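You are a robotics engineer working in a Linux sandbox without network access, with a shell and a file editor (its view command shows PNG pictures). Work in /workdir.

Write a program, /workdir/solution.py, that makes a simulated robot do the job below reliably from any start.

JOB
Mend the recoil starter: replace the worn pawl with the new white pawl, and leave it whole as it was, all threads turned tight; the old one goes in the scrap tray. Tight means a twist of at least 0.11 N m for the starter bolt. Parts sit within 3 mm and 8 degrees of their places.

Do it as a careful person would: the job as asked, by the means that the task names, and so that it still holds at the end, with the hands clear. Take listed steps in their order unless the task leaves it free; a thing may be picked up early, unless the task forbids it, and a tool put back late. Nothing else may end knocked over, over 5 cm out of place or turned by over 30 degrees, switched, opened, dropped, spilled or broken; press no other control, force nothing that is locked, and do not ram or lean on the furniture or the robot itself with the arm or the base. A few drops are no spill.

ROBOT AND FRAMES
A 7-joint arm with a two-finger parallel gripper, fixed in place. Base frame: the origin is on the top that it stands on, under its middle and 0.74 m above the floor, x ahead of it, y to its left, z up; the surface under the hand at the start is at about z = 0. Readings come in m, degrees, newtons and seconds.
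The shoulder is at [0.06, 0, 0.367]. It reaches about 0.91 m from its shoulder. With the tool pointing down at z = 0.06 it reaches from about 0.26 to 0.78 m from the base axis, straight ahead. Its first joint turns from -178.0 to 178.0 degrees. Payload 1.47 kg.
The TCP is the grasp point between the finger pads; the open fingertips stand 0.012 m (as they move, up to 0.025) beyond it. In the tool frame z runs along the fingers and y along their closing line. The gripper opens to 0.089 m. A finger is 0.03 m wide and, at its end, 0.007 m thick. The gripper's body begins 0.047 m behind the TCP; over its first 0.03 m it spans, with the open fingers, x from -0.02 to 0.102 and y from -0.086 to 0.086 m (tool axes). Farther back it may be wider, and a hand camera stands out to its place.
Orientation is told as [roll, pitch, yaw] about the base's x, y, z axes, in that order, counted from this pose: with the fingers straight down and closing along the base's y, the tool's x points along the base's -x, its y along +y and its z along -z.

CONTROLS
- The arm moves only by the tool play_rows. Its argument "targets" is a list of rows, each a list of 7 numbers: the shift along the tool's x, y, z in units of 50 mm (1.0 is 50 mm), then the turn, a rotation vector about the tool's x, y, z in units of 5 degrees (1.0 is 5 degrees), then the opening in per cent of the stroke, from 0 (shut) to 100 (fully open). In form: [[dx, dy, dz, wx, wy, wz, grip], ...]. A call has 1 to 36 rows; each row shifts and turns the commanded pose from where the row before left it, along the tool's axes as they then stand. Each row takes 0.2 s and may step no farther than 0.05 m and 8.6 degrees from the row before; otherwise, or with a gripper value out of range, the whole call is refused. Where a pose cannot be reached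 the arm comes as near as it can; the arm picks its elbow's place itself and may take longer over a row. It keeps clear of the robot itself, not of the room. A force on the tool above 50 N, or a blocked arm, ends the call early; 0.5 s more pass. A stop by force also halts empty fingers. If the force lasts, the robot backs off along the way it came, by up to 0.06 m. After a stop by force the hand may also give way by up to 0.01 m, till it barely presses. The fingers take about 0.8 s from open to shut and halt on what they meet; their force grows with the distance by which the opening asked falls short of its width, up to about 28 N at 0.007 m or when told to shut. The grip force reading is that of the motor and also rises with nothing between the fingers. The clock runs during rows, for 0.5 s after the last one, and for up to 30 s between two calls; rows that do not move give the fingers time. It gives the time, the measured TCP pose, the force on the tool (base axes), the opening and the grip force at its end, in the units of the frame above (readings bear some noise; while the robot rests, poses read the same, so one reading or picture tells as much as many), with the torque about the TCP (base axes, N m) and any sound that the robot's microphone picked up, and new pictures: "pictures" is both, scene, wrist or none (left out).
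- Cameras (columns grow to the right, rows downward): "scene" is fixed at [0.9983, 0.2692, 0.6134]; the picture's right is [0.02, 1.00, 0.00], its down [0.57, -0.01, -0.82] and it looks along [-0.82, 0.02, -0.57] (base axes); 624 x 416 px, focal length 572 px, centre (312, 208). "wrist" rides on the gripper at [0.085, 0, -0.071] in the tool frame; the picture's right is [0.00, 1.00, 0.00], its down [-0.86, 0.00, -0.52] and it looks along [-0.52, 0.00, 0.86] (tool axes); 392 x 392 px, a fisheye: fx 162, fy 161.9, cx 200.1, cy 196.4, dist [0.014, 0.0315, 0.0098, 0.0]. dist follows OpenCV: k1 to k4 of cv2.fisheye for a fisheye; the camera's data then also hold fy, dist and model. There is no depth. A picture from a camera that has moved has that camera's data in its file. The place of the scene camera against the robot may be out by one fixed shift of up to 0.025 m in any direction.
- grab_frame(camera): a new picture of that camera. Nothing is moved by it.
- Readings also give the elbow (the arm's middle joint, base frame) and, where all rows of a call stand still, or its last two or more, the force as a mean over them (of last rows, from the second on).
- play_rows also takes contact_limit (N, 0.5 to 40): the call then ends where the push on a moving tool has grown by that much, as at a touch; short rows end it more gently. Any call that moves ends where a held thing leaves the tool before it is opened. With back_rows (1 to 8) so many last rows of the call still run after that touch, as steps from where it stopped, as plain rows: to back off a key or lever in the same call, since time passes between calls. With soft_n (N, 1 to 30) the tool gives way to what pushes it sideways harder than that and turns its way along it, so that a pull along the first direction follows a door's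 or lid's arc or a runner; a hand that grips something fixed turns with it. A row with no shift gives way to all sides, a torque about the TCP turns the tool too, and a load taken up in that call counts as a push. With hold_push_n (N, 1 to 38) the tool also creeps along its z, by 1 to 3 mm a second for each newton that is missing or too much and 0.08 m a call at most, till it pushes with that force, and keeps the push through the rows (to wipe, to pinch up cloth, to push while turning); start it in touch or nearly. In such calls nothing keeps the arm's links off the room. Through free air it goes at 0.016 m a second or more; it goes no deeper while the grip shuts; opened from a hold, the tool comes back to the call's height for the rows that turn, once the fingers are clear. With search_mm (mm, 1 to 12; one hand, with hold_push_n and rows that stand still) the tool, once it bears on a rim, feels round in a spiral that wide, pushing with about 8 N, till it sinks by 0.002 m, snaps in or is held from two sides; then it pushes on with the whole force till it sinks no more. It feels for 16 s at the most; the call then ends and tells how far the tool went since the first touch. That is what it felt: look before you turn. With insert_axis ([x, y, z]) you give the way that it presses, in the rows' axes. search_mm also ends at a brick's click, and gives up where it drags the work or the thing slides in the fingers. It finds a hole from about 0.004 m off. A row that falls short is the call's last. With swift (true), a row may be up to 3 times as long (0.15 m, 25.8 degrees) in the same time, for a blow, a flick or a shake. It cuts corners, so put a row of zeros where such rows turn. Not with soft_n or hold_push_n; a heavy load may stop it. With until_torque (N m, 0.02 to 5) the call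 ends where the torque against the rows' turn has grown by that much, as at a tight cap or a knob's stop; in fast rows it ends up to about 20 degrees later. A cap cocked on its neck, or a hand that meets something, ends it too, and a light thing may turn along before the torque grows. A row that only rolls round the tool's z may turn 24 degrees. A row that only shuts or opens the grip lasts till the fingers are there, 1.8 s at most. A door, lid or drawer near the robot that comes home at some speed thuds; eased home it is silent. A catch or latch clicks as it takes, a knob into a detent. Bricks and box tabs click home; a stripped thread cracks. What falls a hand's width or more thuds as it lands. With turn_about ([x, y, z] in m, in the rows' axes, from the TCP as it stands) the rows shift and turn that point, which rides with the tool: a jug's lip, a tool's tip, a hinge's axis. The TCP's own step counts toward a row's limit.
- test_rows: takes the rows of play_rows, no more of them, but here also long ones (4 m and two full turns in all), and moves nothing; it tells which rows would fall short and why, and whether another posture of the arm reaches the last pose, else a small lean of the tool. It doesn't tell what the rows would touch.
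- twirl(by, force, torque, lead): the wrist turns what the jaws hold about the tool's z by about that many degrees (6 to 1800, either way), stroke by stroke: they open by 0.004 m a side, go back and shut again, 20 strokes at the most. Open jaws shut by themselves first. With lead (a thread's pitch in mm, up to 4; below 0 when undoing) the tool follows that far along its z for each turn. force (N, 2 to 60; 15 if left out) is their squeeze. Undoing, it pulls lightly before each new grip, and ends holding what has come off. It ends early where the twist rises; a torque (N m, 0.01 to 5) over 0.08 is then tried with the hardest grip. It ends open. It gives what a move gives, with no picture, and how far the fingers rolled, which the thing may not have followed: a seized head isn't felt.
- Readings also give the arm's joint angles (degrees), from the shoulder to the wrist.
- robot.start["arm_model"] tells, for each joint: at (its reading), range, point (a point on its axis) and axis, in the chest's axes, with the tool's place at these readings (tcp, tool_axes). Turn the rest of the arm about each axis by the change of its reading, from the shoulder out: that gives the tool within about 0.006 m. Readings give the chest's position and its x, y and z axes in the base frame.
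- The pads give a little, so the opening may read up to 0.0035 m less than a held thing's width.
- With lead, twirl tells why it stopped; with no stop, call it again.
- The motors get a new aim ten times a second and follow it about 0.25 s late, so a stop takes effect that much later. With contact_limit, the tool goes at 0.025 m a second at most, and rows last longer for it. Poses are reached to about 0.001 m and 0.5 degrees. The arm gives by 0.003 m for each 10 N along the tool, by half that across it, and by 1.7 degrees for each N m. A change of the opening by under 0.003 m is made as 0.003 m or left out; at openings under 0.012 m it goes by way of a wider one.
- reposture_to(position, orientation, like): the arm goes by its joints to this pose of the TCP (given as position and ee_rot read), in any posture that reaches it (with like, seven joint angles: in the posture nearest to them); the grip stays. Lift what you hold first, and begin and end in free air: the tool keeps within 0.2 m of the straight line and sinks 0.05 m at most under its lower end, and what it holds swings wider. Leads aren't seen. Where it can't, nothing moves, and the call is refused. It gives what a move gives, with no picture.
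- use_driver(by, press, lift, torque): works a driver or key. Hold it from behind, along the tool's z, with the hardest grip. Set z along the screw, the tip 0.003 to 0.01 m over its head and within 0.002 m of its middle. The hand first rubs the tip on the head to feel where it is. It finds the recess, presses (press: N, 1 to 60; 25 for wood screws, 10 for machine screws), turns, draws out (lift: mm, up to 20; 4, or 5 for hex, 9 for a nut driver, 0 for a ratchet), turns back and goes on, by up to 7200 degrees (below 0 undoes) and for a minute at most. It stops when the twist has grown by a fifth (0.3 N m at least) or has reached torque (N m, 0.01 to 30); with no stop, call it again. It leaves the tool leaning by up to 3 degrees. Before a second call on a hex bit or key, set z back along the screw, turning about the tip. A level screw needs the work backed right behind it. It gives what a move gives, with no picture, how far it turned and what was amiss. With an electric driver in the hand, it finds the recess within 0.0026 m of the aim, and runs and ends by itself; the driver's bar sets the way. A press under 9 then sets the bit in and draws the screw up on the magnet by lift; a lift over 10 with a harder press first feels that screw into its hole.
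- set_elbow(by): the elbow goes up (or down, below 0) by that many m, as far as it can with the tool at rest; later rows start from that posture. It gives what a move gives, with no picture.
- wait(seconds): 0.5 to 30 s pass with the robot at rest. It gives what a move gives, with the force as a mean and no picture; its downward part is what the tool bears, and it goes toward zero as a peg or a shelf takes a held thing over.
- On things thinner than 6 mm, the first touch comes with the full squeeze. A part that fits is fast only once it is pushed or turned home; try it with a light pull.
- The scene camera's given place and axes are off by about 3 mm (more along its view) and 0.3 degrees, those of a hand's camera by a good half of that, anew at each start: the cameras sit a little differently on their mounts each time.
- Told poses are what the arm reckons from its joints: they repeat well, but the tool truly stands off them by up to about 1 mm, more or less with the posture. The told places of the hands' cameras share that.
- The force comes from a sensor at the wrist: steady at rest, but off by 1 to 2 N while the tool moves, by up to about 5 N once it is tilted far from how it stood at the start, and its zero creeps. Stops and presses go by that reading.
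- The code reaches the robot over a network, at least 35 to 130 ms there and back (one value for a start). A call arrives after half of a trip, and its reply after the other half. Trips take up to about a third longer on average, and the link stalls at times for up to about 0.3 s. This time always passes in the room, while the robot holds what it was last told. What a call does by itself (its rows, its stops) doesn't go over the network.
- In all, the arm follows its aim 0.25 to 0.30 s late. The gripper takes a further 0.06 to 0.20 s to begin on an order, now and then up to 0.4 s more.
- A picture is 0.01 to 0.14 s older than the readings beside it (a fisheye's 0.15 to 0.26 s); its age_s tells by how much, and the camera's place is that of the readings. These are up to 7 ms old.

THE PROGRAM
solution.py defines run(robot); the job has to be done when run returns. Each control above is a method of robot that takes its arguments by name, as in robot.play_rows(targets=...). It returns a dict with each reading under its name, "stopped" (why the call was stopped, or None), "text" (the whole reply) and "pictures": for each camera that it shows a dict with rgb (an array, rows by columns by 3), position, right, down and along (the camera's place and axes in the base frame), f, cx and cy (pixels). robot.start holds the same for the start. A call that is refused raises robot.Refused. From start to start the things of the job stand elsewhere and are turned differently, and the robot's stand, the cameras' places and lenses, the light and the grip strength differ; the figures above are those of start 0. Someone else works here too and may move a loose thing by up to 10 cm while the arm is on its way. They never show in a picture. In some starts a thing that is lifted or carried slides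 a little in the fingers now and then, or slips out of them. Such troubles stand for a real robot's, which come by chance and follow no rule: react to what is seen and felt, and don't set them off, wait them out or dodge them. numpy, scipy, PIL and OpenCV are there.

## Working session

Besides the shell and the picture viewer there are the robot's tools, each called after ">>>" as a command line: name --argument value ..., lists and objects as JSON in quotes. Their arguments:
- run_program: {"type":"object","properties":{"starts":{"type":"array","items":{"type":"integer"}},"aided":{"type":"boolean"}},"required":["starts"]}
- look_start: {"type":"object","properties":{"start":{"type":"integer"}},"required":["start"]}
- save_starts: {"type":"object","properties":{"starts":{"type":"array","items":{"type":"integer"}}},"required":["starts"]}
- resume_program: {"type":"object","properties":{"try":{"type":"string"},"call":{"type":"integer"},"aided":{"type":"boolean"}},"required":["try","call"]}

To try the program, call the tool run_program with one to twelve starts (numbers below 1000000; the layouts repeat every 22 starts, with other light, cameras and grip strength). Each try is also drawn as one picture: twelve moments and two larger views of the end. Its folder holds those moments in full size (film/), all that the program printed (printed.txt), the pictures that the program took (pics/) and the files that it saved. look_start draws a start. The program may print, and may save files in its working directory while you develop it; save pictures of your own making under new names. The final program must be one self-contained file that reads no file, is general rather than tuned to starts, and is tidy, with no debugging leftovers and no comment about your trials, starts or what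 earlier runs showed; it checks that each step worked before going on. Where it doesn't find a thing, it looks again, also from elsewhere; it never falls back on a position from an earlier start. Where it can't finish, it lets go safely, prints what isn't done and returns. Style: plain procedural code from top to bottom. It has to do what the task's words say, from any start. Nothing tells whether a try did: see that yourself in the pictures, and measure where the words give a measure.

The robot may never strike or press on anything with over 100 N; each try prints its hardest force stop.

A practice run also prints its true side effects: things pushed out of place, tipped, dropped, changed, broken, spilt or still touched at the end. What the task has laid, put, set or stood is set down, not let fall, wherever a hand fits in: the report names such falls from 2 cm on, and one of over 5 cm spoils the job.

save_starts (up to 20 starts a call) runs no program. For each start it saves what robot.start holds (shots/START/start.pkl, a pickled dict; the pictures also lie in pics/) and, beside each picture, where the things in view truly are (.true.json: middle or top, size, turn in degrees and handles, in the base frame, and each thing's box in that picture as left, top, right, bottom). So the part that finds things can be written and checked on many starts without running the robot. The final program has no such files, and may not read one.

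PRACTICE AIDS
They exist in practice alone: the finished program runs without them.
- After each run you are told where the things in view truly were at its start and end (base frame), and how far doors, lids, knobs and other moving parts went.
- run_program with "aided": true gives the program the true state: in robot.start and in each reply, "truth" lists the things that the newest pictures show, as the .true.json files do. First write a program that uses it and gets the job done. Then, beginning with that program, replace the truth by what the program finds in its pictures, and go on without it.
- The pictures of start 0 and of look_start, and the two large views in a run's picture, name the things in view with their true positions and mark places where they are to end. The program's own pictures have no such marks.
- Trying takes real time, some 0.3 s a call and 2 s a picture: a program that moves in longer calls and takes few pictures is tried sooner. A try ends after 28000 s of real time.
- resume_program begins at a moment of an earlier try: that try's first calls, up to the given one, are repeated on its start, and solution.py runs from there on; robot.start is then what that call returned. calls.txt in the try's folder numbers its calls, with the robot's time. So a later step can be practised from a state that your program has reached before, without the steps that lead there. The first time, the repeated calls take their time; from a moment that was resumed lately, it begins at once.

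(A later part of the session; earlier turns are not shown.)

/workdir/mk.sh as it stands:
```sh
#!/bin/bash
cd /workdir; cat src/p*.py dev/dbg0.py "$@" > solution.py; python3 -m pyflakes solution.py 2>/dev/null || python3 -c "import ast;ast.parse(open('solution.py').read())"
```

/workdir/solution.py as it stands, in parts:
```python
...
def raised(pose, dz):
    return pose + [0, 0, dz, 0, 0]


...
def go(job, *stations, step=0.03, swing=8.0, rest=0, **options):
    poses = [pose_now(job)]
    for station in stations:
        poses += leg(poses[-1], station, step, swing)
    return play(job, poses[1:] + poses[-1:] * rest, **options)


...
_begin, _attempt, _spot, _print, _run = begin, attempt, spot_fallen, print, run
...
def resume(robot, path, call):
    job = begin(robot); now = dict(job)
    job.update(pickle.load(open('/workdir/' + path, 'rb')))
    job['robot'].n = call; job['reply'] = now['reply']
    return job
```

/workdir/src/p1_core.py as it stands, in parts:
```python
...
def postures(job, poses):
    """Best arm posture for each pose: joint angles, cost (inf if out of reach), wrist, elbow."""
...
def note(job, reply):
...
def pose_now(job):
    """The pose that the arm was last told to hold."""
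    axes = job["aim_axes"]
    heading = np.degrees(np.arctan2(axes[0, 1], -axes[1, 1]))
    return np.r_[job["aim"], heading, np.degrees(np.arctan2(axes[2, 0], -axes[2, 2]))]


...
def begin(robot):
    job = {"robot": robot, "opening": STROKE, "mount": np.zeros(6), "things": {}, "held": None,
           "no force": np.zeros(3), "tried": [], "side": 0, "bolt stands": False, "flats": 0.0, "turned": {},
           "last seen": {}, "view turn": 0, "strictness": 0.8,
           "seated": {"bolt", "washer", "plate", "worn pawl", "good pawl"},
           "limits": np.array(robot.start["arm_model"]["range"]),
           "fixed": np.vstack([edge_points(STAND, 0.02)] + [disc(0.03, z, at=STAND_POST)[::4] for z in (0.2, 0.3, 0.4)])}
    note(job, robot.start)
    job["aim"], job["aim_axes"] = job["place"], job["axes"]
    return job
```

```bash
cd /workdir && cat src/p4_hands.py src/p5_job.py src/p6_run.py
```

```text
# ---------------------------------------------------------------- taking and putting

def low_grip(place, heading, lean, width):
    """The pose that shuts the fingers on something at `place`, their lowest corner at its height."""
    side = -1 if lean >= 0 else 1
    ahead = -side * np.interp(abs(lean), [0, 20, 45, 65], [-FINGER_HALF, -0.006, 0, 0.0035])
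    return pose_for(place + ahead * toward(heading), [side * FINGER_HALF, 0, tip_reach(width)], heading, lean)


def lowest_tip(place, axes, width):
    """Height of the lowest corner of the fingers."""
    return place[2] + tip_reach(width) * axes[2, 2] - FINGER_HALF * abs(axes[2, 0])


def top_grip(name, pose, heading, lean=0.0):
    """The pose of the hand that holds the bolt, the washer or the plate along its axis."""
    width, tips = GRIPS[name]
    return pose_for(pose[:3], [0, 0, tips + tip_reach(width)], heading, lean)


def come_down(job, name, grip):
    """Bring the open fingers down on both sides of a thing."""
    if np.linalg.norm(grip[:2] - job["aim"][:2]) > 0.001:
        go(job, np.r_[grip[:2], job["aim"][2], grip[3:]])
    if go(job, grip, step=0.004, contact_limit=4) and job["place"][2] > grip[2] + 0.002:
        raise Trouble(f"the fingers do not come down beside the {name}")


def shut_on(job, name, pose, width):
    """Shut the fingers, check that the thing is between them, and note how it sits in the hand.

    A standing bolt that feels as thin as its shank stands on its head.
    """
    set_opening(job, 0)
    if width == BOLT_FLATS and abs(job["width"] - BOLT_THICK) < 0.002:
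        pose = pose + [0, 0, 0, 0, 180]
    elif abs(job["width"] - width) > (0.009 if width == BOLT_FLATS else 0.0028):
        raise Trouble(f"the {name} is not in the fingers")
    point = (pose[:3] - job["place"]) @ job["axes"]
    point[1] *= abs(point[1]) > 0.003
    job["things"].pop(name, None)
    job["seated"].discard(name)
    job["held"] = [name, point, job["axes"].T @ thing_axes(pose)]
    job["held width"] = job["width"]
    job["turned"][name] = job["turned"].get(name, 0) - pose_now(job)[3]


def take(job, name, pose, grip, width):
    """From just above: come down, shut and lift.  For a grip at the very bench, touch that first and ease off."""
    axes = hand_axes(*grip[3:])
    if lowest_tip(grip, axes, width) > 0.002:
        come_down(job, name, grip)
    else:
        met = go(job, raised(grip, -0.005), step=0.004, contact_limit=3)
        bench = lowest_tip(job["place"], job["axes"], job["width"])
        if not met or bench > 0.003:
            raise Trouble(f"the fingers do not come down beside the {name}")
        pose = raised(pose, bench)
        go(job, raised(pose_now(job), 0.001 + (tip_reach(job["width"]) - tip_reach(width)) * axes[2, 2]))
    shut_on(job, name, pose, width)
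    lift(job, 0.015)


def fetch(job, name, grip, width):
    """Go and take a loose thing."""
    set_opening(job, width + 0.012)
    travel(job, raised(grip, 0.035))
    take(job, name, job["things"][name], grip, width)


def lift(job, height):
    if go(job, raised(pose_now(job), height), step=0.005, contact_limit=5):
        raise Trouble(f"the {job['held'][0]} does not come away")


def carrying(job, place, heading, lean=0.0):
    """The pose that brings the held thing's origin to a place."""
    return pose_for(place[:3], job["held"][1], heading, lean)


def held_pose(job):
    _, point, axes = job["held"]
    axes = job["axes"] @ axes
    return np.r_[job["place"] + job["axes"] @ point, np.degrees(np.arctan2(-axes[0, 1], axes[1, 1])),
                 np.degrees(np.arctan2(axes[2, 0], axes[2, 2]))]


def upright_lean(job):
    """The lean of the hand at which the held thing stands upright."""
    axis = job["held"][2][:, 2]
    return np.degrees(np.arctan2(axis[0], -axis[2]))


def part_with(job):
    """Note where the held thing is left, and how far the hand has turned it in all."""
    name = job["held"][0]
    job["things"][name], job["held"] = held_pose(job), None
    job["turned"][name] += pose_now(job)[3]


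def let_go(job, rise=0.025, spare=0.012):
    """Open a little and rise."""
    part_with(job)
    set_opening(job, job["width"] + spare)
    go(job, raised(pose_now(job), rise), step=0.01)


def set_down(job, pose):
    """Lower the held thing till it touches, about at that pose of the hand, and let it go."""
    travel(job, raised(pose, 0.02))
    if not feel_down(job, 0.04, step=0.003):
        raise Trouble(f"nothing bears the {job['held'][0]}")
    let_go(job)


def park(job):
    """Set the held thing down on free bench near the starter."""
    name, starter, lean = job["held"][0], job["things"]["starter"], upright_lean(job)
    if name in LYING:
        lean = LOW_LEAN if name == "bolt" and abs(wrap(lean, 180)) < 50 else 0
    radius = max(abs(np.vstack(shape_of(name)[0])).max(), 0.02)
    places = [place for place in free_places(job, radius + 0.016, 0.016)
              if np.linalg.norm(place - job["station"][0]) > radius + 0.07]
    poses = np.array([carrying(job, at_height(place, LYING.get(name, 0)), bearing(place) + facing, lean)
                      for place in places for facing in (0, -90, 90)])
    if not places:
        raise Trouble(f"there is no room for the {name}")
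    extra = 5 * np.linalg.norm(poses[:, :2] - starter[:2], axis=1) + 0.3 * edge_risk(job, poses)
    set_down(job, poses[easiest(job, poses, job["width"] + 0.03, extra=extra)])
    job["things"][name][2] = LYING.get(name, 0)


def fit_in(job, mouth, depth):
    """Lower the held thing by `depth` from the pose `mouth` into its place; peck round about while it stands on the rim."""
    for count in range(36):
        offset = 0.00036 * np.sqrt(count) * toward(180 + 137.5 * count) * [1 + count / 36, 1, 0]
        above = raised(mouth, 0.004) + np.r_[turn("z", mouth[3]) @ offset, 0, 0]
        if count:
            above[2] = max(above[2], job["place"][2] + 0.002)
            go(job, np.r_[job["aim"][:2], above[2:]], above, step=0.005, rest=1)
        else:
            go(job, np.r_[above[:2], job["aim"][2], above[3:]], above, step=0.005, contact_limit=4)
        feel_down(job, job["aim"][2] - mouth[2] + depth + 0.003, step=0.0015)
        if job["place"][2] < mouth[2] - min(0.6 * depth, depth - 0.0027):
            return
    raise Trouble(f"the {job['held'][0]} does not go into its place")


# ---------------------------------------------------------------- parts that lie about

def pinches(place, headings, width, dislike):
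    """Grips at a place, also leaning or with the fingers' edges: (pose of the hand, width, how much less it is liked)."""
    ways = [(lean, 0) for lean in (0, -15, 15, -28, 28, 40)] + [(0, shift) for shift in (-0.012, -0.006, 0.006, 0.012)]
    return [(low_grip(place + shift * toward(heading), heading, lean, width), width, dislike + abs(lean) / 30 + 100 * abs(shift))
            for lean, shift in ways for heading in headings]


def pawl_grips(pawl):
    """Ways to take a lying pawl from above: by its ends, by its sides or by its peg."""
    peg_up, foot = pawl[4] == 180, pawl[:3] - (LYING["pawl"] - 0.002 * (pawl[2] > 0.009)) * UP
    ends = pinches(foot, pawl[3] + np.array([0, 180]), PAWL_LENGTH, 2.0)
    sides = pinches(foot + (-0.004 if peg_up else 0.009) * toward(pawl[3] + 90), pawl[3] + np.array([90, 270]), PAWL_WIDTH, 0.0)
    peg = pinches(placed(pawl, PEG_END * [1, 1, 0.5]), pawl[3] + np.arange(0, 360, 30), 2 * PEG_RADIUS, 1.5)
    return ends + (sides + peg if peg_up else sides[:2])


def bolt_grips(bolt):
    """Ways to take a lying bolt from above: by its head, its shank, its flange or its ends."""
    holds = [(0.005, -FINGER_HALF, BOLT_FLATS, 0.0), (-0.004, FINGER_HALF, BOLT_THICK, 3.0), (0.001, 0, BOLT_FLANGE, 4.0)]
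    across = [(low_grip(placed(bolt, along * UP) - 0.005 * UP + shift * toward(bolt[3]), bolt[3] + facing, 0, width), width,
               dislike + 3 * (facing == 0 and bolt[4] > 88))
              for along, shift, width, dislike in holds for facing in (0, 180)]
    middle = placed(bolt, (BOLT_HEAD - BOLT_SHANK) / 2 * UP) - 0.005 * UP
    return across + pinches(middle, bolt[3] + np.array([90, 270]), BOLT_HEAD + BOLT_SHANK + 0.001, 3.0)


def loose_grips(name, pose):
    """Ways to take a loose part from above: (pose of the hand, width, how much less it is liked)."""
    if "pawl" in name:
        return pawl_grips(pose)
    if name == "bolt" and not upright(pose):
        return bolt_grips(pose)
    ways = [(pose[3] + facing, share * pose[4] * np.cos(np.radians(facing)),
             abs(pose[4]) * (abs(np.sin(np.radians(facing))) / 2 + (1 - share) / 5))
            for facing in range(0, 360, 15) for share in (1, 0.5)]
    return [(top_grip(name, pose[:3] + shift * hand_axes(heading, lean)[:, 0], heading, lean), GRIPS[name][0],
             dislike + 400 * abs(shift))
            for heading, lean, dislike in ways for shift in (0, -0.006, 0.006, -0.012, 0.012)]


def pick_up(job, name):
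    """Take a loose part with the clearest grip; one that has failed is liked less."""
    poses, widths, extra = (np.array(column) for column in zip(*loose_grips(name, job["things"][name])))
    for tried in job["tried"]:
        extra += 8 * (np.linalg.norm((poses - tried)[:, :3], axis=1) < 0.005) * (abs(wrap(poses[:, 3] - tried[3], 180)) < 20)
    best = easiest(job, raised(poses, 0.003), widths + 0.012, (name,), extra)
    job["tried"].append(poses[best])
    fetch(job, name, poses[best], widths[best])
    job["tried"].pop()


def choose_station(job, name):
    """A free place for a lying part, and a heading along which the hand can lie low behind it."""
    things, plane = job["things"], job["leaflet"]
    bolt = disc(0.0105, 0.04, at=placed(things["block"], BLOCK_HOLE))
    planned = dict(job, fixed=np.vstack([job["fixed"], bolt]), things={key: things[key] for key in things if key != name})
    options = [(place, bearing(place) + side * facing, edge_risk(job, place)[0])
               for place in free_places(planned, 0.04, 0.024) for side in (-1, 1) for facing in range(45, 136, 15)]
    options = [(place, heading, dislike + 2 * np.linalg.norm(place[:2] - things["starter"][:2])
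                - 3 * at_station(things[name], place, heading)) for place, heading, dislike in options
               if 0.28 < np.linalg.norm(place[:2] - SHOULDER[:2]) < 0.66
               and (place - 0.35 * toward(heading)) @ plane[:3] + plane[3] < -0.05]
    if not options:
        raise Trouble(f"there is no room to turn the {name} over")
    plans = [[low_grip(place + shift * toward(heading), heading, lean, PAWL_LENGTH)
              for shift, lean in ((-0.012, LOW_LEAN), (0.012, 0))] for place, heading, _ in options]
    job["station"] = options[easiest(planned, plans, PAWL_LENGTH + 0.04, extra=[option[2] for option in options])][:2]


def at_station(pose, place, heading):
    return np.linalg.norm(pose[:2] - place[:2]) < 0.018 and abs(wrap(pose[3] - heading)) < 12


def flat_grip(pawl):
    """The grip on a lying pawl with the hand lying low: by its middle to roll it, or by its top to fit it."""
    return low_grip(at_height(pawl, 0) - PAWL_THICK / 2 * (pawl[4] == 90) * toward(pawl[3]), pawl[3], LOW_LEAN, PAWL_LENGTH)


def bring_to_station(job, name, tip=0.0):
    """Lay a part down at the station, turned its way as far as the arm can, and tipped by that much."""
    pose, (place, heading) = job["things"][name], job["station"]
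    pick_up(job, name)
    start, lean = pose_now(job)[3:]
    ways = np.array([(off, share * tip * np.cos(np.radians(start - pose[3])), abs(off) / 6 + 4 * (1 - share))
                     for off in (0, -60, 60, -120, 120) for share in (1, 0)])
    poses = [carrying(job, at_height(place, LYING[name]), start + heading - pose[3] + off, lean + more) for off, more, _ in ways]
    set_down(job, poses[easiest(job, poses, job["width"] + 0.012, extra=ways[:, 2])])


def lay_pawl_ready(job):
    """Get the new pawl to lie where the hand can take it with the peg pointing ahead."""
    for count in range(9):
        pose = find(job, "pawl", job["things"]["pawl"][3] if "pawl" in job["things"] else None)
        if count == 0:
            choose_station(job, "pawl")
        place, heading = job["station"]
        if not at_station(pose, place, heading):
            bring_to_station(job, "pawl")
        elif pose[4] != 90:
            fetch(job, "pawl", flat_grip(pose), PAWL_LENGTH)
            set_down(job, carrying(job, at_height(place, 0.008), heading))
        else:
            return
    raise Trouble("the pawl does not come to lie right")


def retake_bolt(job):
    """Take a fallen bolt by its head; one that lies is first brought to where the hand can get behind it."""
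    for _ in range(5):
        pose = job["things"]["bolt"]
        if upright(pose):
            return pick_up(job, "bolt")
        choose_station(job, "bolt")
        if at_station(pose, *job["station"]) and pose[4] < 88:
            pose[2], pose[4] = LYING["bolt"], BOLT_LIES
            return fetch(job, "bolt", top_grip("bolt", pose, pose[3], LOW_LEAN), BOLT_FLATS)
        bring_to_station(job, "bolt", BOLT_LIES - pose[4])
        locate(job, "bolt")
    raise Trouble("the bolt does not come to lie right")


def in_seat(job, name, pose):
    """Whether a part sits in its place; a pawl may yet be swung about its peg."""
    point = PEG_END if "pawl" in name else np.zeros(3)
    off = placed(pose, point) - placed(seat(job, name), point)
    play_room = THREAD + 0.004 if name == "bolt" else 0.003
    return np.hypot(*off[:2]) < 0.0028 and -0.004 < off[2] < play_room and abs(wrap(pose[4])) < 6


def in_tray(job, pose):
    tray = job["things"]["tray"]
    return np.all(abs((pose[:3] - tray[:3]) @ thing_axes(tray)) < [0.065, 0.045, 0.022])


# ---------------------------------------------------------------- the bolt

def flats_heading(bolt, facing):
    """The heading nearest to `facing` at which the fingers meet two flats of the bolt."""
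    return facing + wrap(bolt[3] + 30 - facing, 60)


def touch_bolt(job, facing):
    """The pose of the bolt in the post, its height felt with the shut fingers.  They end open, just over its head."""
    def bolt_by():
        return seat(job, "bolt") + [0, 0, 0, job["flats"], 0]

    set_opening(job, 0)
    heading = flats_heading(bolt_by(), bearing(bolt_by()[:3]) + facing)
    hover(job, "starter", lambda: raised(top_grip("bolt", bolt_by(), heading), 0.03))
    bolt = bolt_by()
    if not go(job, top_grip("bolt", bolt, heading), step=0.003, contact_limit=3):
        raise Trouble("the bolt is not in the post")
    bolt[2] = max(bolt[2], job["place"][2] - tip_reach(0) - BOLT_HEAD)
    go(job, raised(pose_now(job), 0.005))
    set_opening(job, 0.028)
    return bolt


def regrip(job, bolt, facing):
    """Let go of the bolt, roll the hand back for the next stroke and shut on the head again."""
    set_opening(job, 0.028)
    grip = top_grip("bolt", bolt, flats_heading(bolt, bearing(bolt[:3]) + facing))
    back = wrap(pose_now(job)[3] - bearing(bolt[:3])) - wrap(grip[3] - bearing(bolt[:3]))
    if abs(back) > 1:
        spin(job, back, pace=24)
    if abs(job["place"][2] - job["aim"][2]) > 0.0009:
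        job["aim"] = at_height(job["aim"], job["place"][2])
    if np.linalg.norm(job["aim"] - grip[:3]) > 0.0005:
        go(job, grip, step=0.002, contact_limit=4)
    set_opening(job, 0)
    if abs(job["width"] - BOLT_FLATS) > 0.003:
        raise Trouble("the bolt is not in the fingers")


def stroke(job, bolt, angle, **options):
    """Turn the held bolt clockwise, following its thread.  Updates `bolt`; returns why it stopped early, or None."""
    start, home = pose_now(job)[3], seat(job, "bolt")
    stopped = spin(job, angle, PITCH * angle / 360, **options)
    turned = angle / 2 + wrap(start - pose_now(job)[3] - angle / 2)
    bolt[2:4] = max(bolt[2] - PITCH * turned / 360, home[2]), pose_now(job)[3] + 30
    job["flats"] = bolt[3] - home[3]
    return stopped


def unscrew_bolt(job):
    """Turn the bolt out, stroke by stroke, till a light pull meets no resistance."""
    bolt = touch_bolt(job, -SWING / 2)
    for count in range(18):
        regrip(job, bolt, -SWING / 2)
        if count == 0:
            bear_down(job, PRESS)
            stroke(job, bolt, -120, pace=6)
            bear_down(job, 0)
        elif stroke(job, bolt, -SWING, push=PRESS / 2):
            raise Trouble("the bolt does not turn")
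        if bolt[2] > seat(job, "bolt")[2] + THREAD:
            bolt[2], grip = seat(job, "bolt")[2] + THREAD, pose_now(job)
            if not go(job, raised(grip, 0.005), step=0.0007, contact_limit=2.5) and job["force"][2] > -2:
                bolt[:3] = job["place"] - (GRIPS["bolt"][1] + tip_reach(BOLT_FLATS)) * UP
                shut_on(job, "bolt", bolt, BOLT_FLATS)
                lift(job, 0.015)
                return
            go(job, grip, step=0.0007)
    raise Trouble("the bolt does not come free")


def stand_bolt(job):
    """Stand the bolt in the hole of the block, out of the post or from wherever it fell."""
    def mouth_by(stance):
        return carrying(job, placed(things["block"], BLOCK_HOLE) + BOLT_SHANK * UP, *stance)

    things = job["things"]
    if job["bolt stands"]:
        return
    if "bolt" in job["seated"]:
        unscrew_bolt(job)
    else:
        retake_bolt(job)
    if abs(upright_lean(job)) > 90:
        raise Trouble("the bolt is upside down")
    ways = stances(things["block"][:3], [upright_lean(job)])
    stance = ways[easiest(job, [raised(mouth_by(way), -HOLE_DEPTH) for way in ways], 0.03, ("block",))]
    hover(job, "block", lambda: raised(mouth_by(stance), 0.025))
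    fit_in(job, mouth_by(stance), HOLE_DEPTH)
    let_go(job)
    job["bolt stands"] = True


def insert_bolt(job):
    """Take the bolt from the block and stand it in the post."""
    def bolt_by():
        return np.r_[placed(things["block"], BLOCK_HOLE) + (BOLT_SHANK - HOLE_DEPTH) * UP, heading + 30, 0]

    def mouth_by():
        return carrying(job, raised(things["starter"], POST_TOP + BOLT_SHANK), bearing(things["starter"][:3]) + SWING / 2)

    if "bolt" in job["seated"]:
        return
    stand_bolt(job)
    things = job["things"]
    grips = [top_grip("bolt", things["bolt"], things["bolt"][3] + angle) for angle in range(30, 360, 60)]
    heading = grips[easiest(job, grips, 0.03, ("block", "bolt"))][3]
    set_opening(job, 0.03)
    hover(job, "block", lambda: raised(top_grip("bolt", bolt_by(), heading), 0.04))
    job["bolt stands"] = False
    take(job, "bolt", bolt_by(), top_grip("bolt", bolt_by(), heading), BOLT_FLATS)
    hover(job, "starter", lambda: raised(mouth_by(), 0.015))
    fit_in(job, mouth_by(), 0.013)
    let_go(job)
    job["flats"] = things.pop("bolt")[3] - things["starter"][3]
    job["seated"].add("bolt")


def nip_up(job, bolt, no_twist):
    """Turn the held bolt on in small steps, pushing so that the starter stays put.  True once the twist is enough."""
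    twists = [0.0]
    while np.mean(twists[-2:]) < TWIST and len(twists) < 8:
        bear_down(job, PRESS)
        stroke(job, bolt, 4, pace=2)
        twists.append(job["reply"]["moment"][2] - no_twist)
    stroke(job, bolt, -3, pace=2)
    bear_down(job, 0)
    return np.mean(twists[-2:]) >= TWIST


def tighten_bolt(job):
    """Turn the bolt in till it bears, nip it up, and feel that its head is down."""
    bolt = touch_bolt(job, SWING / 2)
    no_twist = job["robot"].wait(seconds=1)["moment"][2]
    for _ in range(20):
        regrip(job, bolt, SWING / 2)
        near = bolt[2] < seat(job, "bolt")[2] + 0.003
        if stroke(job, bolt, SWING, pace=8 if near else 15, push=PRESS / 2, until_torque=0.06) and nip_up(job, bolt, no_twist):
            set_opening(job, 0.028)
            go(job, raised(pose_now(job), 0.025))
            if touch_bolt(job, 0)[2] > seat(job, "bolt")[2] + 0.0022:
                raise Trouble("the bolt is tight but stands too high")
            return
    raise Trouble("the bolt does not come tight")


# ---------------------------------------------------------------- the washer and the plate

def take_off(job, name):
    """Lift the washer or the plate off the post and lay it on the bench."""
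    def grip_by():
        home = seat(job, name)
        return top_grip(name, home, bearing(home) + wrap(home[3] - bearing(home), FACETS[name]))

    if name in job["seated"]:
        set_opening(job, GRIPS[name][0] + 0.014)
        hover(job, "starter", lambda: raised(grip_by(), 0.035))
        come_down(job, name, grip_by())
        shut_on(job, name, seat(job, name), GRIPS[name][0])
        lift(job, POST_TOP - SEATS[name] + 0.006)
        park(job)


def see_seated(job, name):
    """Look whether the part that was just let go sits in its place.  Gives its pose."""
    picture = look_down_on(job, job["things"]["starter"], height=0.19)
    hover(job, "starter", lambda: pose_now(job))
    pose, share = fit_shape([picture], name, seat(job, name), FREE[name])
    if share < 0.75 * SURE[name][1] or not in_seat(job, name, pose):
        raise Trouble(f"the {name} does not sit in its place")
    job["things"].pop(name, None)
    job["seated"].add(name)
    return pose


def put_back(job, name):
    """Take the plate or the washer from the bench and lay it over the post, turned as it was."""
    def grip_by():
        return top_grip(name, things[name], heading)

    def mouth_by():
        return carrying(job, raised(things["starter"], POST_TOP), -job["turned"][name])

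    if name in job["seated"]:
        return
    things, width = job["things"], GRIPS[name][0]
    ends = things["starter"][3] + np.arange(0, 360, FACETS[name])
    plans = [[top_grip(name, things[name], end + job["turned"][name]), raised(top_grip(name, seat(job, name), end), 0.03)]
             for end in ends]
    heading = plans[easiest(job, plans, width + 0.014, (name,), abs(wrap(ends - bearing(things["starter"]))) / 60)][0][3]
    set_opening(job, width + 0.014)
    pose = hover(job, name, lambda: raised(grip_by(), 0.05))
    take(job, name, pose, grip_by(), width)
    hover(job, "starter", lambda: raised(mouth_by(), 0.02))
    fit_in(job, mouth_by(), POST_TOP - SEATS[name])
    let_go(job, 0.04)
    see_seated(job, name)


# ---------------------------------------------------------------- the pawls

def side_grip(pawl):
    """The grip on a pawl in the reel: by its sides near the tip, clear of the post."""
    return pose_for(placed(pawl, [-0.0003, 0.0135, -0.0027]), [0, 0, tip_reach(PAWL_WIDTH)],
                    bearing(pawl[:3]) + wrap(pawl[3] + 91.5 - bearing(pawl[:3]), 180))


def tell_worn(job):
    """See on which side of the reel the brown pawl sits."""
    picture = look_down_on(job, job["things"]["starter"], height=0.18)
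    hover(job, "starter", lambda: pose_now(job))
    spots = np.array([placed(seat(job, name), [(0, y, PAWL_THICK / 2) for y in (-0.012, -0.006, 0, 0.006)])
                      for name in ("worn pawl", "good pawl")])
    brown = np.median(tinted(np.log(sample(picture, picture["rgb"], spots) + 8), "worn pawl"), 1)
    if abs(brown[0] - brown[1]) < 0.25:
        raise Trouble("the worn pawl cannot be told from the good one")
    job["side"] += 180 * int(np.argmax(brown))


def scrap_pawl(job):
    """Draw the worn pawl out and set it down in the tray."""
    name, things = "worn pawl", job["things"]
    tray = find(job, "tray")
    if name in job["seated"]:
        set_opening(job, PAWL_WIDTH + 0.009)
        hover(job, "starter", lambda: raised(side_grip(seat(job, name)), 0.045))
        take(job, name, seat(job, name), side_grip(seat(job, name)), PAWL_WIDTH)
    elif not in_tray(job, things[name]):
        pick_up(job, name)
    if job["held"]:
        poses = np.array([carrying(job, at_height(tray, 0.02), *way) for way in stances(tray[:3], (0, 15, -15, 30, -30, 45))])
        set_down(job, poses[easiest(job, poses, job["width"] + 0.014, extra=abs(poses[:, 4]) / 30)])
        find(job, "tray")
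        if not in_tray(job, things[name] * [1, 1, 0, 1, 1]):
            raise Trouble("the worn pawl is not in the tray")


def swing_home(job, name, pose):
    """Swing a pawl about its peg till it lies as it should."""
    off = wrap(seat(job, name)[3] - pose[3])
    if abs(off) > 4:
        grip, peg = side_grip(pose), placed(pose, PEG_END)
        set_opening(job, PAWL_WIDTH + 0.009)
        travel(job, raised(grip, 0.035))
        come_down(job, name, grip)
        set_opening(job, 0)
        arc = [np.r_[peg + turn("z", part) @ (grip[:3] - peg), grip[3] + part, 0] for part in np.linspace(0, off, 5)]
        go(job, *arc, swing=3, contact_limit=3)
        set_opening(job, PAWL_WIDTH + 0.009)
        go(job, raised(pose_now(job), 0.04), step=0.01)
        if abs(wrap(seat(job, name)[3] - see_seated(job, name)[3])) > 6:
            raise Trouble(f"the {name} lies askew")


def fit_pawl(job):
    """Take the new pawl by its top and put its peg into the empty hole of the reel."""
    def mouth_by():
        home = seat(job, "pawl")
        return carrying(job, raised(home, -PEG_END[2] - PAWL_THICK / 2), home[3], LOW_LEAN - 90)

    if "pawl" not in job["seated"]:
        lay_pawl_ready(job)
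        fetch(job, "pawl", flat_grip(job["things"]["pawl"]), PAWL_LENGTH)
        hover(job, "starter", lambda: raised(mouth_by(), 0.035))
        fit_in(job, mouth_by(), lowest_tip(mouth_by(), job["axes"], PAWL_LENGTH) - REEL_TOP)
        let_go(job, 0.04, 0.008)
    swing_home(job, "pawl", see_seated(job, "pawl"))


# ---------------------------------------------------------------- the whole job

def gather(job, name):
    """Find a part that got away, and bring it to where the next try can take it."""
    set_opening(job, STROKE)
    pose = locate(job, name)
    job["seated"].discard(name)
    if np.linalg.norm(pose[:2] - job["things"]["starter"][:2]) < 1.5 * RIM_OUTER:
        hover(job, "starter", lambda: pose_now(job))
    aloft = pose[2] > LYING.get(name, 0) + 0.003 + 0.005 * (name in LYING) or in_tray(job, pose)
    cramped = name in FACETS and np.linalg.norm(obstacles(job, (name,))[:, :2] - pose[:2], axis=1).min() < 0.02
    if in_seat(job, name, pose):
        job["seated"].add(name)
        del job["things"][name]
        if "pawl" in name:
            swing_home(job, name, pose)
    elif name == "bolt" or (name == "worn pawl" and in_tray(job, pose)):
        return
    elif aloft or cramped:
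        pick_up(job, name)
        park(job)
    else:
        find(job, name)


def free_hand(job):
    """Set down whatever the fingers still hold, open them and rise clear."""
    if holding(job):
        try:
            lift(job, 0.02)
            park(job)
        except Trouble:
            if holding(job):
                feel_down(job, job["aim"][2], step=0.004)
    if job["held"]:
        part_with(job)
    if job["opening"] == 0:
        set_opening(job, job["width"] + 0.008)
    go(job, raised(pose_now(job), np.clip(0.14 - job["aim"][2], 0, 0.06)), step=0.005, contact_limit=8)


def attempt(job, part, step, *arguments):
    """Do a step; when it goes wrong, free the hand, see to the part and try again.  True once it has worked."""
    for count in range(10):
        try:
            if count:
                free_hand(job)
                if part and (part not in job["seated"] or count % 2 == 0):
                    gather(job, part)
            step(job, *arguments)
            return True
        except (Trouble, job["robot"].Refused) as trouble:
            print(f"Trying again: {trouble}")
    return False


def run(robot):
    job = begin(robot)
    steps = [("find the things", None, survey),
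             ("lay the new pawl ready", "pawl", lay_pawl_ready),
             ("take the bolt out", "bolt", stand_bolt),
             ("take the washer off", "washer", take_off, "washer"),
             ("take the plate off", "plate", take_off, "plate"),
             ("tell the pawls apart", None, tell_worn),
             ("scrap the worn pawl", "worn pawl", scrap_pawl),
             ("fit the new pawl", "pawl", fit_pawl),
             ("put the plate back", "plate", put_back, "plate"),
             ("put the washer back", "washer", put_back, "washer"),
             ("put the bolt in", "bolt", insert_bolt),
             ("tighten the bolt", None, tighten_bolt)]
    while steps and attempt(job, *steps[0][1:]):
        steps.pop(0)
    attempt(job, None, free_hand)
    print("Not done: " + ", ".join(step[0] for step in steps) if steps else "The starter is mended.")
```

```bash
cd /workdir && sed -n 52,70p runs/034_start37/log.txt | cut -c1-420; grep -n "#33 \|#34 " runs/034_start35/log.txt | cut -c1-600; cat dev/dbg0.py
```

```text
   = recognise [ 0.6818 -0.0095  0.006  74.2423 90.    ]
   = find [ 0.6818 -0.0095  0.006  74.2423 90.    ]
    T recoil starter [0.334, 0.089, 0.031] 3.0 0 [0.0, 0.061]
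    T white pawl [0.683, -0.005, 0.006] 164.0 90 [0.0, 0.012]
STEP stand_bolt call 46
#46 touch_bolt -120.0000
    #47 set_opening 85.2 [0.6587, -0.0913, 0.0989] [74.1 -0. ] err [ 0.1  0.1 -0.1] F [-0.1, -0.2, 0.0] M 0.01 w 0.0 q [9, 46, -21, 93, 21, 45, -96] 
#47 hover starter <lambda>
    #48 play 91.1 [0.3258, 0.0887, 0.1216] [-87.4  -0. ] err [-0.3  0.1 -0.5] F [-0.1, -0.1, 0.0] M 0.0 w 0.0 q [136, 17, -108, 165, 40, 26, 78] 
   = hover [  0.326    0.0888  -0.     362.6142   0.    ]
    #50 play[3] 94.1 [0.328, 0.089, 0.0983] [-87.4   0. ] err [0.1 0.2 0.6] F [0.5, -1.4, 2.0] M 0.0 w 0.0 q [110, 6, -85, 166, 25, 16, 88] stopped in row 10: the force on the tool passed its limit at 76 N (the
    #51 play 94.9 [0.3266, 0.0885, 0.105] [-87.4   0. ] err [-1.1 -0.3  0. ] F [0.2, 0.0, 0.1] M 0.0 w 0.0 q [124, 9, -97, 165, 30, 19, 84] 
    #52 set_opening 96.4 [0.3266, 0.0886, 0.105] [-87.4   0. ] err [-1.1 -0.2  0. ] F [0.0, -0.1, 0.1] M 0.0 w 0.028 q [124, 9, -97, 165, 30, 19, 84] 
   = touch_bolt [  0.326    0.0888   0.062  362.6142   0.    ]
    #53 set_opening 97.2 [0.3266, 0.0886, 0.105] [-87.4   0. ] err [-1.1 -0.2  0. ] F [-0.1, -0.2, 0.0] M 0.0 w 0.028 q [124, 9, -97, 165, 30, 19, 84] 
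    #54 play[4] 99.4 [0.3245, 0.0884, 0.0924] [-87.4   0. ] err [-1.3 -0.3  0.2] F [-0.1, -0.1, 0.3] M 0.01 w 0.028 q [97, 6, -72, 166, 26, 14, 87] 
    #55 set_opening 100.6 [0.3253, 0.0883, 0.0926] [-87.4   0. ] err [-0.5 -0.4  0.4] F [1.6, -0.2, 1.7] M -0.02 w 0.014 q [97, 6, -72, 166, 26, 14, 87] 
#55 bear_down 15.0000
    #56 play 103.9 [0.3255, 0.0887, 0.0901] [-87.4   0. ] err [-0.3 -0.   4.6] F [-2.3, -0.8, 15.4] M 0.02 w 0.014 q [92, 7, -66, 165, 29, 14, 85] 
31:    #33 play 67.3 [0.2289, 0.1032, 0.0796] [106.4  -0.1] err [ 0.  -0.4  0.1] F [0.5, 0.2, -0.2] M 0.0 w 0.0187 q [21, -5, 21, 181, 26, 4, -91] 
33:#33 free_hand
34:    #34 play[8] 68.1 [0.229, 0.1033, 0.0795] [106.4  -0.1] err [ 0.1 -0.3 -0.2] F [0.4, 0.2, -0.1] M 0.0 w 0.0187 q [21, -5, 21, 181, 26, 4, -91] 
36:#34 free_hand


# ---- debug harness
import pickle, time, traceback
np.set_printoptions(suppress=True, linewidth=200, precision=4)
LOG = open('log.txt', 'w'); TRUTH = []; JOB = []; DROP = {}
TRUE = {'pawl': 'white pawl', 'worn pawl': 'worn pawl', 'bolt': 'starter bolt', 'washer': 'brake washer', 'plate': 'guide plate'}
def say(*a): print(*a, file=LOG, flush=True)
def short(job, tag=''):
    r = job['reply']
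    say('   ', tag, r['time'], r['position'], np.round(pose_now(job)[3:], 1), 'err', np.round((job['place'] - job['aim']) * 1000, 1), 'F', r['contact_force'], 'M', r['moment'][2], 'w', r['width'], 'q', np.round(r['joint angles']).astype(int).tolist(), (r['stopped'] or '')[:70])
def swept(m, a, b):
    P = []
    for t in np.linspace(0, 1, 11):
        p = np.array(m['tcp'], float); q = np.array(a) * (1 - t) + np.array(b) * t
        for j in range(6, -1, -1):
            p = m['point'][j] + Rotation.from_rotvec(np.array(m['axis'][j]) * (q[j] - m['at'][j]), degrees=True).apply(p - m['point'][j])
        P.append(p)
    P = (np.array(P) - P[-1]) * 1000
    return 'xy %.0f z %.0f..%.0f' % (np.hypot(*P[:, :2].T).max(), P[:, 2].min(), P[:, 2].max())
class Spy:
    def __init__(s, r):
        s.r = r; s.start = r.start; s.Refused = r.Refused; s.n = 0
        s.rng = np.random.default_rng(int(r.start['pictures']['wrist']['rgb'].sum()) + DROP.get('seed', 0) if 'wrist' in r.start.get('pictures', {}) else 1)
    def __getattr__(s, k):
        def f(**kw):
            job = JOB[0]
            if k == 'play_rows' and job['held'] and DROP.get(job['held'][0], 0) > 0 and len(kw['targets']) > 3 and s.rng.random() < DROP['p']:
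                DROP[job['held'][0]] -= 1; rows = kw['targets']; say('INJECT', job['held'][0])
                s.r.play_rows(**dict(kw, targets=rows[:s.rng.integers(1, len(rows))])); s.r.play_rows(targets=[[0, 0, -.08, 0, 0, 0, 0]])
                s.r.play_rows(targets=[[0] * 6 + [100 * (job['width'] + .02) / STROKE]]); s.r.wait(seconds=.5)
                s.n += 4; r = s.r.play_rows(targets=[[0] * 7])
                return dict(r, stopped='injected')
            r = getattr(s.r, k)(**kw); s.n += 1
            if k == 'reposture_to': say('REPOSTURE', np.round(job['reply']['joint angles']), np.round(r['joint angles']), r['stopped'], 'dev', swept(s.start['arm_model'], job['reply']['joint angles'], r['joint angles']))
            if k == 'grab_frame' and r.get('truth') and kw['camera'] == 'wrist':
                TRUTH[:] = r['truth']
                if job['held']: say('    H', job['held'][0], held_pose(job), [(t['centre'], t['yaw'], t['tilt']) for t in TRUTH if t['name'] == TRUE[job['held'][0]]])
            return r
        return f
def tr(job, *names):
    for t in TRUTH:
        if any(n in t['name'] for n in names): say('    T', t['name'], t.get('centre'), t['yaw'], t.get('tilt'), t.get('foot_top_z'))
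def brief(v):
    if isinstance(v, (str, int, bool, type(None))): return str(v)
    if isinstance(v, float): return '%.4f' % v
    if isinstance(v, np.ndarray): return str(v) if v.size < 12 else '..'
    if isinstance(v, tuple): return '(' + ', '.join(brief(x) for x in v) + ')'
    return getattr(v, '__name__', '.')
def trace(*names, state=False):
    def wrapit(name, fn):
        def g(*a, **k):
            if not state: say('#%d' % JOB[0]['robot'].n, name, *[brief(x) for x in a if not isinstance(x, dict)])
            try: r = fn(*a, **k)
            finally:
                if state: short(JOB[0], '#%d ' % JOB[0]['robot'].n + name + str(list(k.values()) or ''))
            if not state and r is not None: say('   =', name, brief(r))
            return r
        g.__name__ = name
        return g
    for n in names:
        if n in globals(): globals()[n] = wrapit(n, globals()[n])
_begin, _attempt, _spot, _print, _run = begin, attempt, spot_fallen, print, run
def begin(robot):
    JOB[:] = [_begin(Spy(robot))]; return JOB[0]
def save(job, tag):
    pickle.dump({k: v for k, v in job.items() if k not in ('robot', 'reply')}, open('job_%d.pkl' % job['robot'].n, 'wb')); say('STEP', tag, 'call', job['robot'].n)
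def attempt(job, part, step, *a):
    save(job, ' '.join([step.__name__, *a])); r = _attempt(job, part, step, *a); tr(job, 'recoil', TRUE.get(part, 'zzz')); return r
def spot_fallen(job, name, pictures, middle):
    pickle.dump((name, middle, pictures, list(TRUTH), dict({k: job[k] for k in ('things', 'bench', 'side', 'seated')}, grid=job['grid'][:2, :2].copy())), open('fall_%d.pkl' % job['robot'].n, 'wb'))
    tr(job, TRUE[name]); return _spot(job, name, pictures, middle)
def print(*a, **k):
    if k: return _print(*a, **k)
    say('PRINT', *a); _print(str(a[0]).replace('Trying again: the ', '')[:70])
def run(robot):
    try: _run(robot)
    except Exception as e: say(traceback.format_exc()); _print('CRASH', repr(e)[:100])
trace('play', 'set_opening', 'spin', state=True)
trace('find', 'recognise', 'first_look', 'choose_station', 'take', 'set_down', 'let_go', 'shut_on', 'fit_in', 'see_seated', 'hover', 'come_down', 'park', 'bear_down', 'touch_bolt', 'gather', 'locate', 'spot_fallen', 'free_hand', 'swing_home', 'nip_up')
def resume(robot, path, call):
    job = begin(robot); now = dict(job)
    job.update(pickle.load(open('/workdir/' + path, 'rb')))
    job['robot'].n = call; job['reply'] = now['reply']
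    return job
```

```bash
cd /workdir && ls runs/034_start35; sed -n 28,38p runs/034_start35/calls.txt | cut -c1-500; sed -n 46,53p runs/034_start37/calls.txt | cut -c1-500; grep -B1 -h "passed its limit" runs/03*/log.txt runs/029*/log.txt | cut -c1-250; ./lq 033_start13 "choose_station" 2 14
```

```text
calls.txt
film
film.png
job_0.pkl
job_26.pkl
job_42.pkl
log.txt
pics
printed.txt
solution.py
28 55.6 s play_rows
29 58.5 s play_rows
30 60.0 s play_rows
31 60.1 s grab_frame
32 62.4 s play_rows
33 67.3 s play_rows
34 68.1 s play_rows
35 68.9 s play_rows
36 69.7 s play_rows
37 70.5 s play_rows
38 71.3 s play_rows
46 83.4 s grab_frame
47 85.2 s play_rows
48 91.1 s play_rows
49 91.2 s grab_frame
50 94.1 s play_rows
51 94.9 s play_rows
52 96.4 s play_rows
53 97.2 s play_rows
#155 come_down bolt [ 0.1862  0.336   0.044  61.9499  0.    ]
    #156 play[4] 309.6 [0.1865, 0.3363, 0.0473] [61.9  0. ] err [0.2 0.3 0.7] F [-0.7, -0.5, 2.6] M 0.01 w 0.026 q [48, 23, 15, 148, -32, 11, 31] stopped in row 9: the force on the tool passed its limit at 50 N (the 
--
   = hover [  0.326    0.0888  -0.     362.6142   0.    ]
    #50 play[3] 94.1 [0.328, 0.089, 0.0983] [-87.4   0. ] err [0.1 0.2 0.6] F [0.5, -1.4, 2.0] M 0.0 w 0.0 q [110, 6, -85, 166, 25, 16, 88] stopped in row 10: the force on the tool passed its limit at 76 N (the
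 = recognise [0.1993 0.093 0.006 198.7973 180. ]
 = find [0.1993 0.093 0.006 198.7973 180. ]
#30 choose_station pawl
 #31 set_opening 59.0 [0.2267 0.1568 0.0986] [-106.8 0. ] F [0.4 0.3 -0.3] w 0.0192 q [35 -9 11 177 8 12 145] 
 #32 play 63.4 [0.1958 0.1045 0.0986] [18.8 -15. ] F [0.4 0.1 0.1] w 0.0192 q [48 -12 -17 176 0 31 14] 
 #33 play[8] 65.1 [0.1962 0.1042 0.0764] [18.8 -15. ] F [0.1 0.5 0.1] w 0.0192 q [52 -3 -17 175 8 23 8] 
#33 take pawl [0.1993 0.093 0.006 198.7973 180. ] [0.1957 0.1044 0.0417 378.7973 -15. ] 0.0070
#33 come_down pawl [0.1957 0.1044 0.0417 378.7973 -15. ]
 #34 play[4] 67.5 [0.1952 0.1047 0.0411] [18.8 -15. ] F [0.4 0.3 -0.1] w 0.0192 q [50 11 -7 172 34 14 -10] 
#34 shut_on pawl [0.1993 0.093 0.006 198.7973 180. ] 0.0070
 #35 set_opening 68.7 [0.195 0.1045 0.0411] [18.8 -15. ] F [0.5 0.2 -0.1] w 0.0 q [50 11 -7 172 34 14 -10] 
PRINT Trying again: the pawl is not in the fingers
#35 free_hand
 #36 set_opening 69.9 [0.1949 0.1045 0.041] [18.8 -15. ] F [0.5 0.2 -0.2] w 0.0081 q [50 11 -7 172 34 14 -10] 
 #37 play[8] 72.9 [0.1951 0.1033 0.1009] [18.8 -15. ] F [0.3 0.1 0.0] w 0.0081 q [51 -14 -21 176 -3 31 16] 
#37 gather pawl
 #38 set_opening 74.5 [0.1953 0.1035 0.1009] [18.8 -15. ] F [0.3 0.1 0.1] w 0.0888 q [51 -14 -21 176 -3 31 16] 
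```

```bash
cd /workdir && cat > dev/e18.py <<'EOF'

def run(robot):
    job = resume(robot, 'runs/034_start35/job_26.pkl', 33)
    note(job, robot.start); job['aim'], job['aim_axes'] = job['place'], job['axes']; job['opening'] = .0187
    _print(robot.start['text'][:700])
    for name, row in (('up', [0, 0, -.1, 0, 0, 0, 21]), ('down', [0, 0, .1, 0, 0, 0, 21])):
        _print(name, robot.test_rows(targets=[row] * 6)['text'][:600])
    _print(robot.start['arm_model']['range'] if 'arm_model' in robot.start else job['limits'])
    _print(postures(job, pose_now(job)))
    r = robot.play_rows(targets=[[0, 0, -.1, 0, 0, 0, 21]] * 6); _print(r['text'][:500])
EOF
sed -i 's/"limits": np.array(robot.start\["arm_model"\]\["range"\])/"limits": np.array(robot.start["arm_model"]["range"])/' src/p1_core.py; ./mk.sh dev/e18.py && cd /tmp && python3 -c "exec(open('/workdir/solution.py').read())" && echo ok
```

```text
ok
```

>>> resume_program --try "034_start35" --call 33 --aided true

```text
start 35: the program ran to its end; ended at 68 s after 3 calls; force stops 0; side effects: none; picture: runs/035_start35/film.png
truly, at the start (base frame, m): recoil starter middle [0.329, -0.409, 0.031], turned 43.0 degrees; white pawl middle [0.2, 0.092, 0.011], turned 18.0 degrees; guide plate middle [0.323, -0.414, 0.051], turned 43.0 degrees; brake washer middle [0.323, -0.414, 0.059], turned 43.0 degrees; starter bolt middle [0.323, -0.414, 0.057], turned 43.0 degrees; worn pawl middle [0.336, -0.386, 0.032], turned 43.0 degrees; scrap top [0.231, -0.138, 0.004], turned 163.0 degrees; starter leaflet middle [0.022, -0.407, 0.133], turned 92.0 degrees; scrap tray middle [0.231, -0.138, 0.015], turned 163.0 degrees; length of timber middle [0.168, -0.747, 0.019], turned -169.0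 degrees
truly, at the end (base frame, m): recoil starter middle [0.329, -0.409, 0.031], turned 43.0 degrees; white pawl middle [0.2, 0.092, 0.011], turned 18.0 degrees; guide plate middle [0.323, -0.414, 0.051], turned 43.0 degrees; brake washer middle [0.323, -0.414, 0.059], turned 43.0 degrees; starter bolt middle [0.323, -0.414, 0.057], turned 43.0 degrees; worn pawl middle [0.336, -0.386, 0.032], turned 43.0 degrees; scrap top [0.231, -0.138, 0.004], turned 163.0 degrees; pawl block middle [0.256, 0.066, 0.008], turned 124.0 degrees; scrap tray middle [0.231, -0.138, 0.015], turned 163.0 degrees; label feeder middle [-0.013, 0.435, 0.038], turned 104.0 degrees
time: 67.3
position: [0.229, 0.1034, 0.0797]
ee_rot: [0.0, -0.1, -73.6]
contact_force: [0.5, 0.2, -0.2]
moment: [-0.03, 0.07, 0.0]
width: 0.0187
finger_force: 0.1
joint angles: [20.9, -5.1, 20.8, 181.2, 26.1, 4.0, -90.9]
elbow: [0.0749, 0.0259, 0.6629]
out of reach, approached as far as the arm can: row 12 (row 12: the arm would meet the robot's body; short by 0.001 m and 3.0 degrees)
joints allow a turn about the tool's z of: [0.0, -80.0]
chest position: [-0.0001, -0.0001, 0.3669]
chest axes: [[1.0, 0.0, 0.0], [0.0, 1.0, 0.0], [0.0, 0.0, 1.0]]
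up would fall short: row 1, 2, 3, 4, 5, 6 (row 1: the arm would meet the robot's body; short by 0.005 m and 0.0 degrees; another posture of the arm reaches the last pose)
down every row is in reach
[[-175.0, 175.0], [-116.0, 118.0], [-175.0, 175.0], [-3.0, 181.0], [-175.0, 175.0], [-95.0, 178.0], [-175.0, 175.0]]
(array([[ 93.7934, -12.0551, -85.8573, 176.1099, -68.8795,  13.0098, -30.    ]]), array([1.0549]), array([[0.211 , 0.0299, 0.3268]]), array([[ 0.1161, -0.0539,  0.6543]]))
time: 68.2
position: [0.2291, 0.1035, 0.0796]
ee_rot: [0.0, 0.0, -73.4]
contact_force: [0.4, 0.0, -0.4]
moment: [-0.01, 0.06, 0.0]
width: 0.0187
finger_force: 0.1
joint angles: [20.9, -5.1, 20.7, 181.2, 26.0, 4.0, -91.0]
elbow: [0.0749, 0.0259, 0.6629]
out of reach, approached as far as the arm can: row 1 (row 1: the arm would meet the robot's body; short by 0.005 m and 0.0 degrees)
joints allow a turn about the tool's z of: [0.0, -80.0]
chest position: [-0.0001, -0.0001, 0.3669]
chest axes: [[1
```

```bash
cd /workdir && cat > dev/e18.py <<'EOF'

def run(robot):
    job = resume(robot, 'runs/034_start37/job_46.pkl', 49)
    note(job, robot.start); job['aim'], job['aim_axes'] = job['place'], job['axes']; job['opening'] = 0
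    top = pose_now(job)
    for step in (.003, .003, .003, .004, .004, .005, .005, .0015, .0015, .001):
        t = job['reply']['time']
        s = go(job, raised(top, -.03), step=step, contact_limit=3)
        _print(step, round(job['reply']['time'] - t, 1), s, job['place'], job['reply']['contact_force'], job['reply']['joint angles'])
        go(job, top, step=.005)
EOF
./mk.sh dev/e18.py && cd /tmp && python3 -c "exec(open('/workdir/solution.py').read())" && echo ok
```

```text
ok
```

>>> resume_program --try "034_start37" --call 49 --aided true

```text
start 37: the program ran to its end; ended at 140 s after 20 calls; force stops 6, the hardest at 80 N; side effects: none; picture: runs/036_start37/film.png
truly, at the start (base frame, m): recoil starter middle [0.334, 0.089, 0.031], turned 3.0 degrees; white pawl middle [0.498, -0.085, 0.006], turned 100.0 degrees; guide plate middle [0.326, 0.088, 0.051], turned 3.0 degrees; brake washer middle [0.326, 0.088, 0.059], turned 3.0 degrees; starter bolt middle [0.326, 0.088, 0.057], turned 3.0 degrees; scrap top [0.665, 0.133, 0.004], turned -5.0 degrees; starter leaflet middle [0.314, 0.403, 0.133], turned 1.0 degrees; scrap tray middle [0.665, 0.133, 0.015], turned -5.0 degrees; pawl block middle [0.532, -0.056, 0.008], turned -13.0 degrees
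truly, at the end (base frame, m): recoil starter middle [0.338, 0.09, 0.031], turned 2.0 degrees; white pawl middle [0.301, 0.076, 0.032], turned -178.0 degrees; white pawl middle [0.683, -0.005, 0.006], turned 164.0 degrees; guide plate middle [0.33, 0.089, 0.051], turned 2.0 degrees; brake washer middle [0.33, 0.089, 0.059], turned 2.0 degrees; starter bolt middle [0.33, 0.089, 0.057], turned 2.0 degrees; scrap top [0.665, 0.133, 0.004], turned -5.0 degrees; pawl block middle [0.532, -0.056, 0.008], turned -13.0 degrees; starter leaflet middle [0.314, 0.403, 0.133], turned 1.0 degrees; scrap tray middle [0.665, 0.133, 0.015], turned -5.0 degrees
0.003 2.9 stopped in row 10: the force on the tool passed its limit at 75 N (the readings are from after the stop); the commanded pose is now the measured one [0.3281 0.089  0.0983] [0.8, -1.5, 2.2] [109.8, 6.6, -84.7, 165.5, 25.6, 15.8, 87.5]
0.003 2.8 stopped in row 11: the force on the tool changed by as much as was asked; the commanded pose now lies on the row's line, as far along as the tool got [0.3265 0.089  0.0984] [-0.2, -1.4, 7.0] [111.2, 5.7, -86.9, 165.7, 22.4, 15.9, 90.0]
0.003 2.6 stopped in row 11: the force on the tool passed its limit at 57 N (the readings are from after the stop); the commanded pose is now the measured one [0.3258 0.0893 0.0985] [0.8, 0.5, 3.9] [111.5, 5.2, -87.6, 165.6, 20.1, 16.3, 91.7]
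0.004 2.2 stopped in row 8: the force on the tool passed its limit at 63 N (the readings are from after the stop); the commanded pose is now the measured one [0.3252 0.0883 0.0983] [0.3, 0.9, 1.9] [114.1, 5.3, -89.9, 166.2, 21.3, 15.3, 90.8]
0.004 2.3 stopped in row 8: the force on the tool passed its limit at 66 N (the readings are from after the stop); the commanded pose is now the measured one [0.3252 0.0879 0.0983] [-0.1, 0.6, 1.3] [113.8, 4.6, -90.6, 166.1, 18.4, 15.7, 92.6]
0.005 1.8 stopped in row 6: the force on the tool passed its limit at 80 N (the readings are from after the stop); the commanded pose is now the measured one [0.3265 0.0879 0.0985] [-0.4, 0.3, 6.1] [110.5, 4.6, -87.6, 165.6, 18.1, 16.1, 92.6]
0.005 2.3 stopped in row 7: the force on the tool passed its limit at 63 N (the readings are from after the stop); the commanded pose is now the measured one [0.3247 0.0864 0.0984] [0.4, -0.3, 2.7] [116.5, 4.8, -93.1, 166.6, 18.5, 14.9, 92.6]
0.0015 4.5 stopped in row 19: the force on the tool changed by as much as was asked; the commanded pose now lies on the row's line, as far along as the tool got [0.3256 0.0881 0.0984] [-3.3, -1.5, 8.3] [113.6, 4.1, -90.9, 166.1, 14.9, 15.5, 95.4]
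0.0015 4.4 stopped in row 19: the force on the tool changed by as much as was asked; the commanded pose now lies on the row's line, as far along as the tool got [0.3259 0.0885 0.0984] [-3.0, -0.3, 6.0] [112.6, 3.1, -91.0, 165.9, 11.7, 15.9, 97.5]
0.001 6.0 stopped in row 27: the force on the tool changed by as much as was asked; the commanded pose now lies on the row's line, as far along as the tool got [0.3261 0.0884 0.0984] [-1.3, -1.0, 3.2] [116.1, 4.4, -92.7, 166.8, 15.9, 13.9, 95.0]
```

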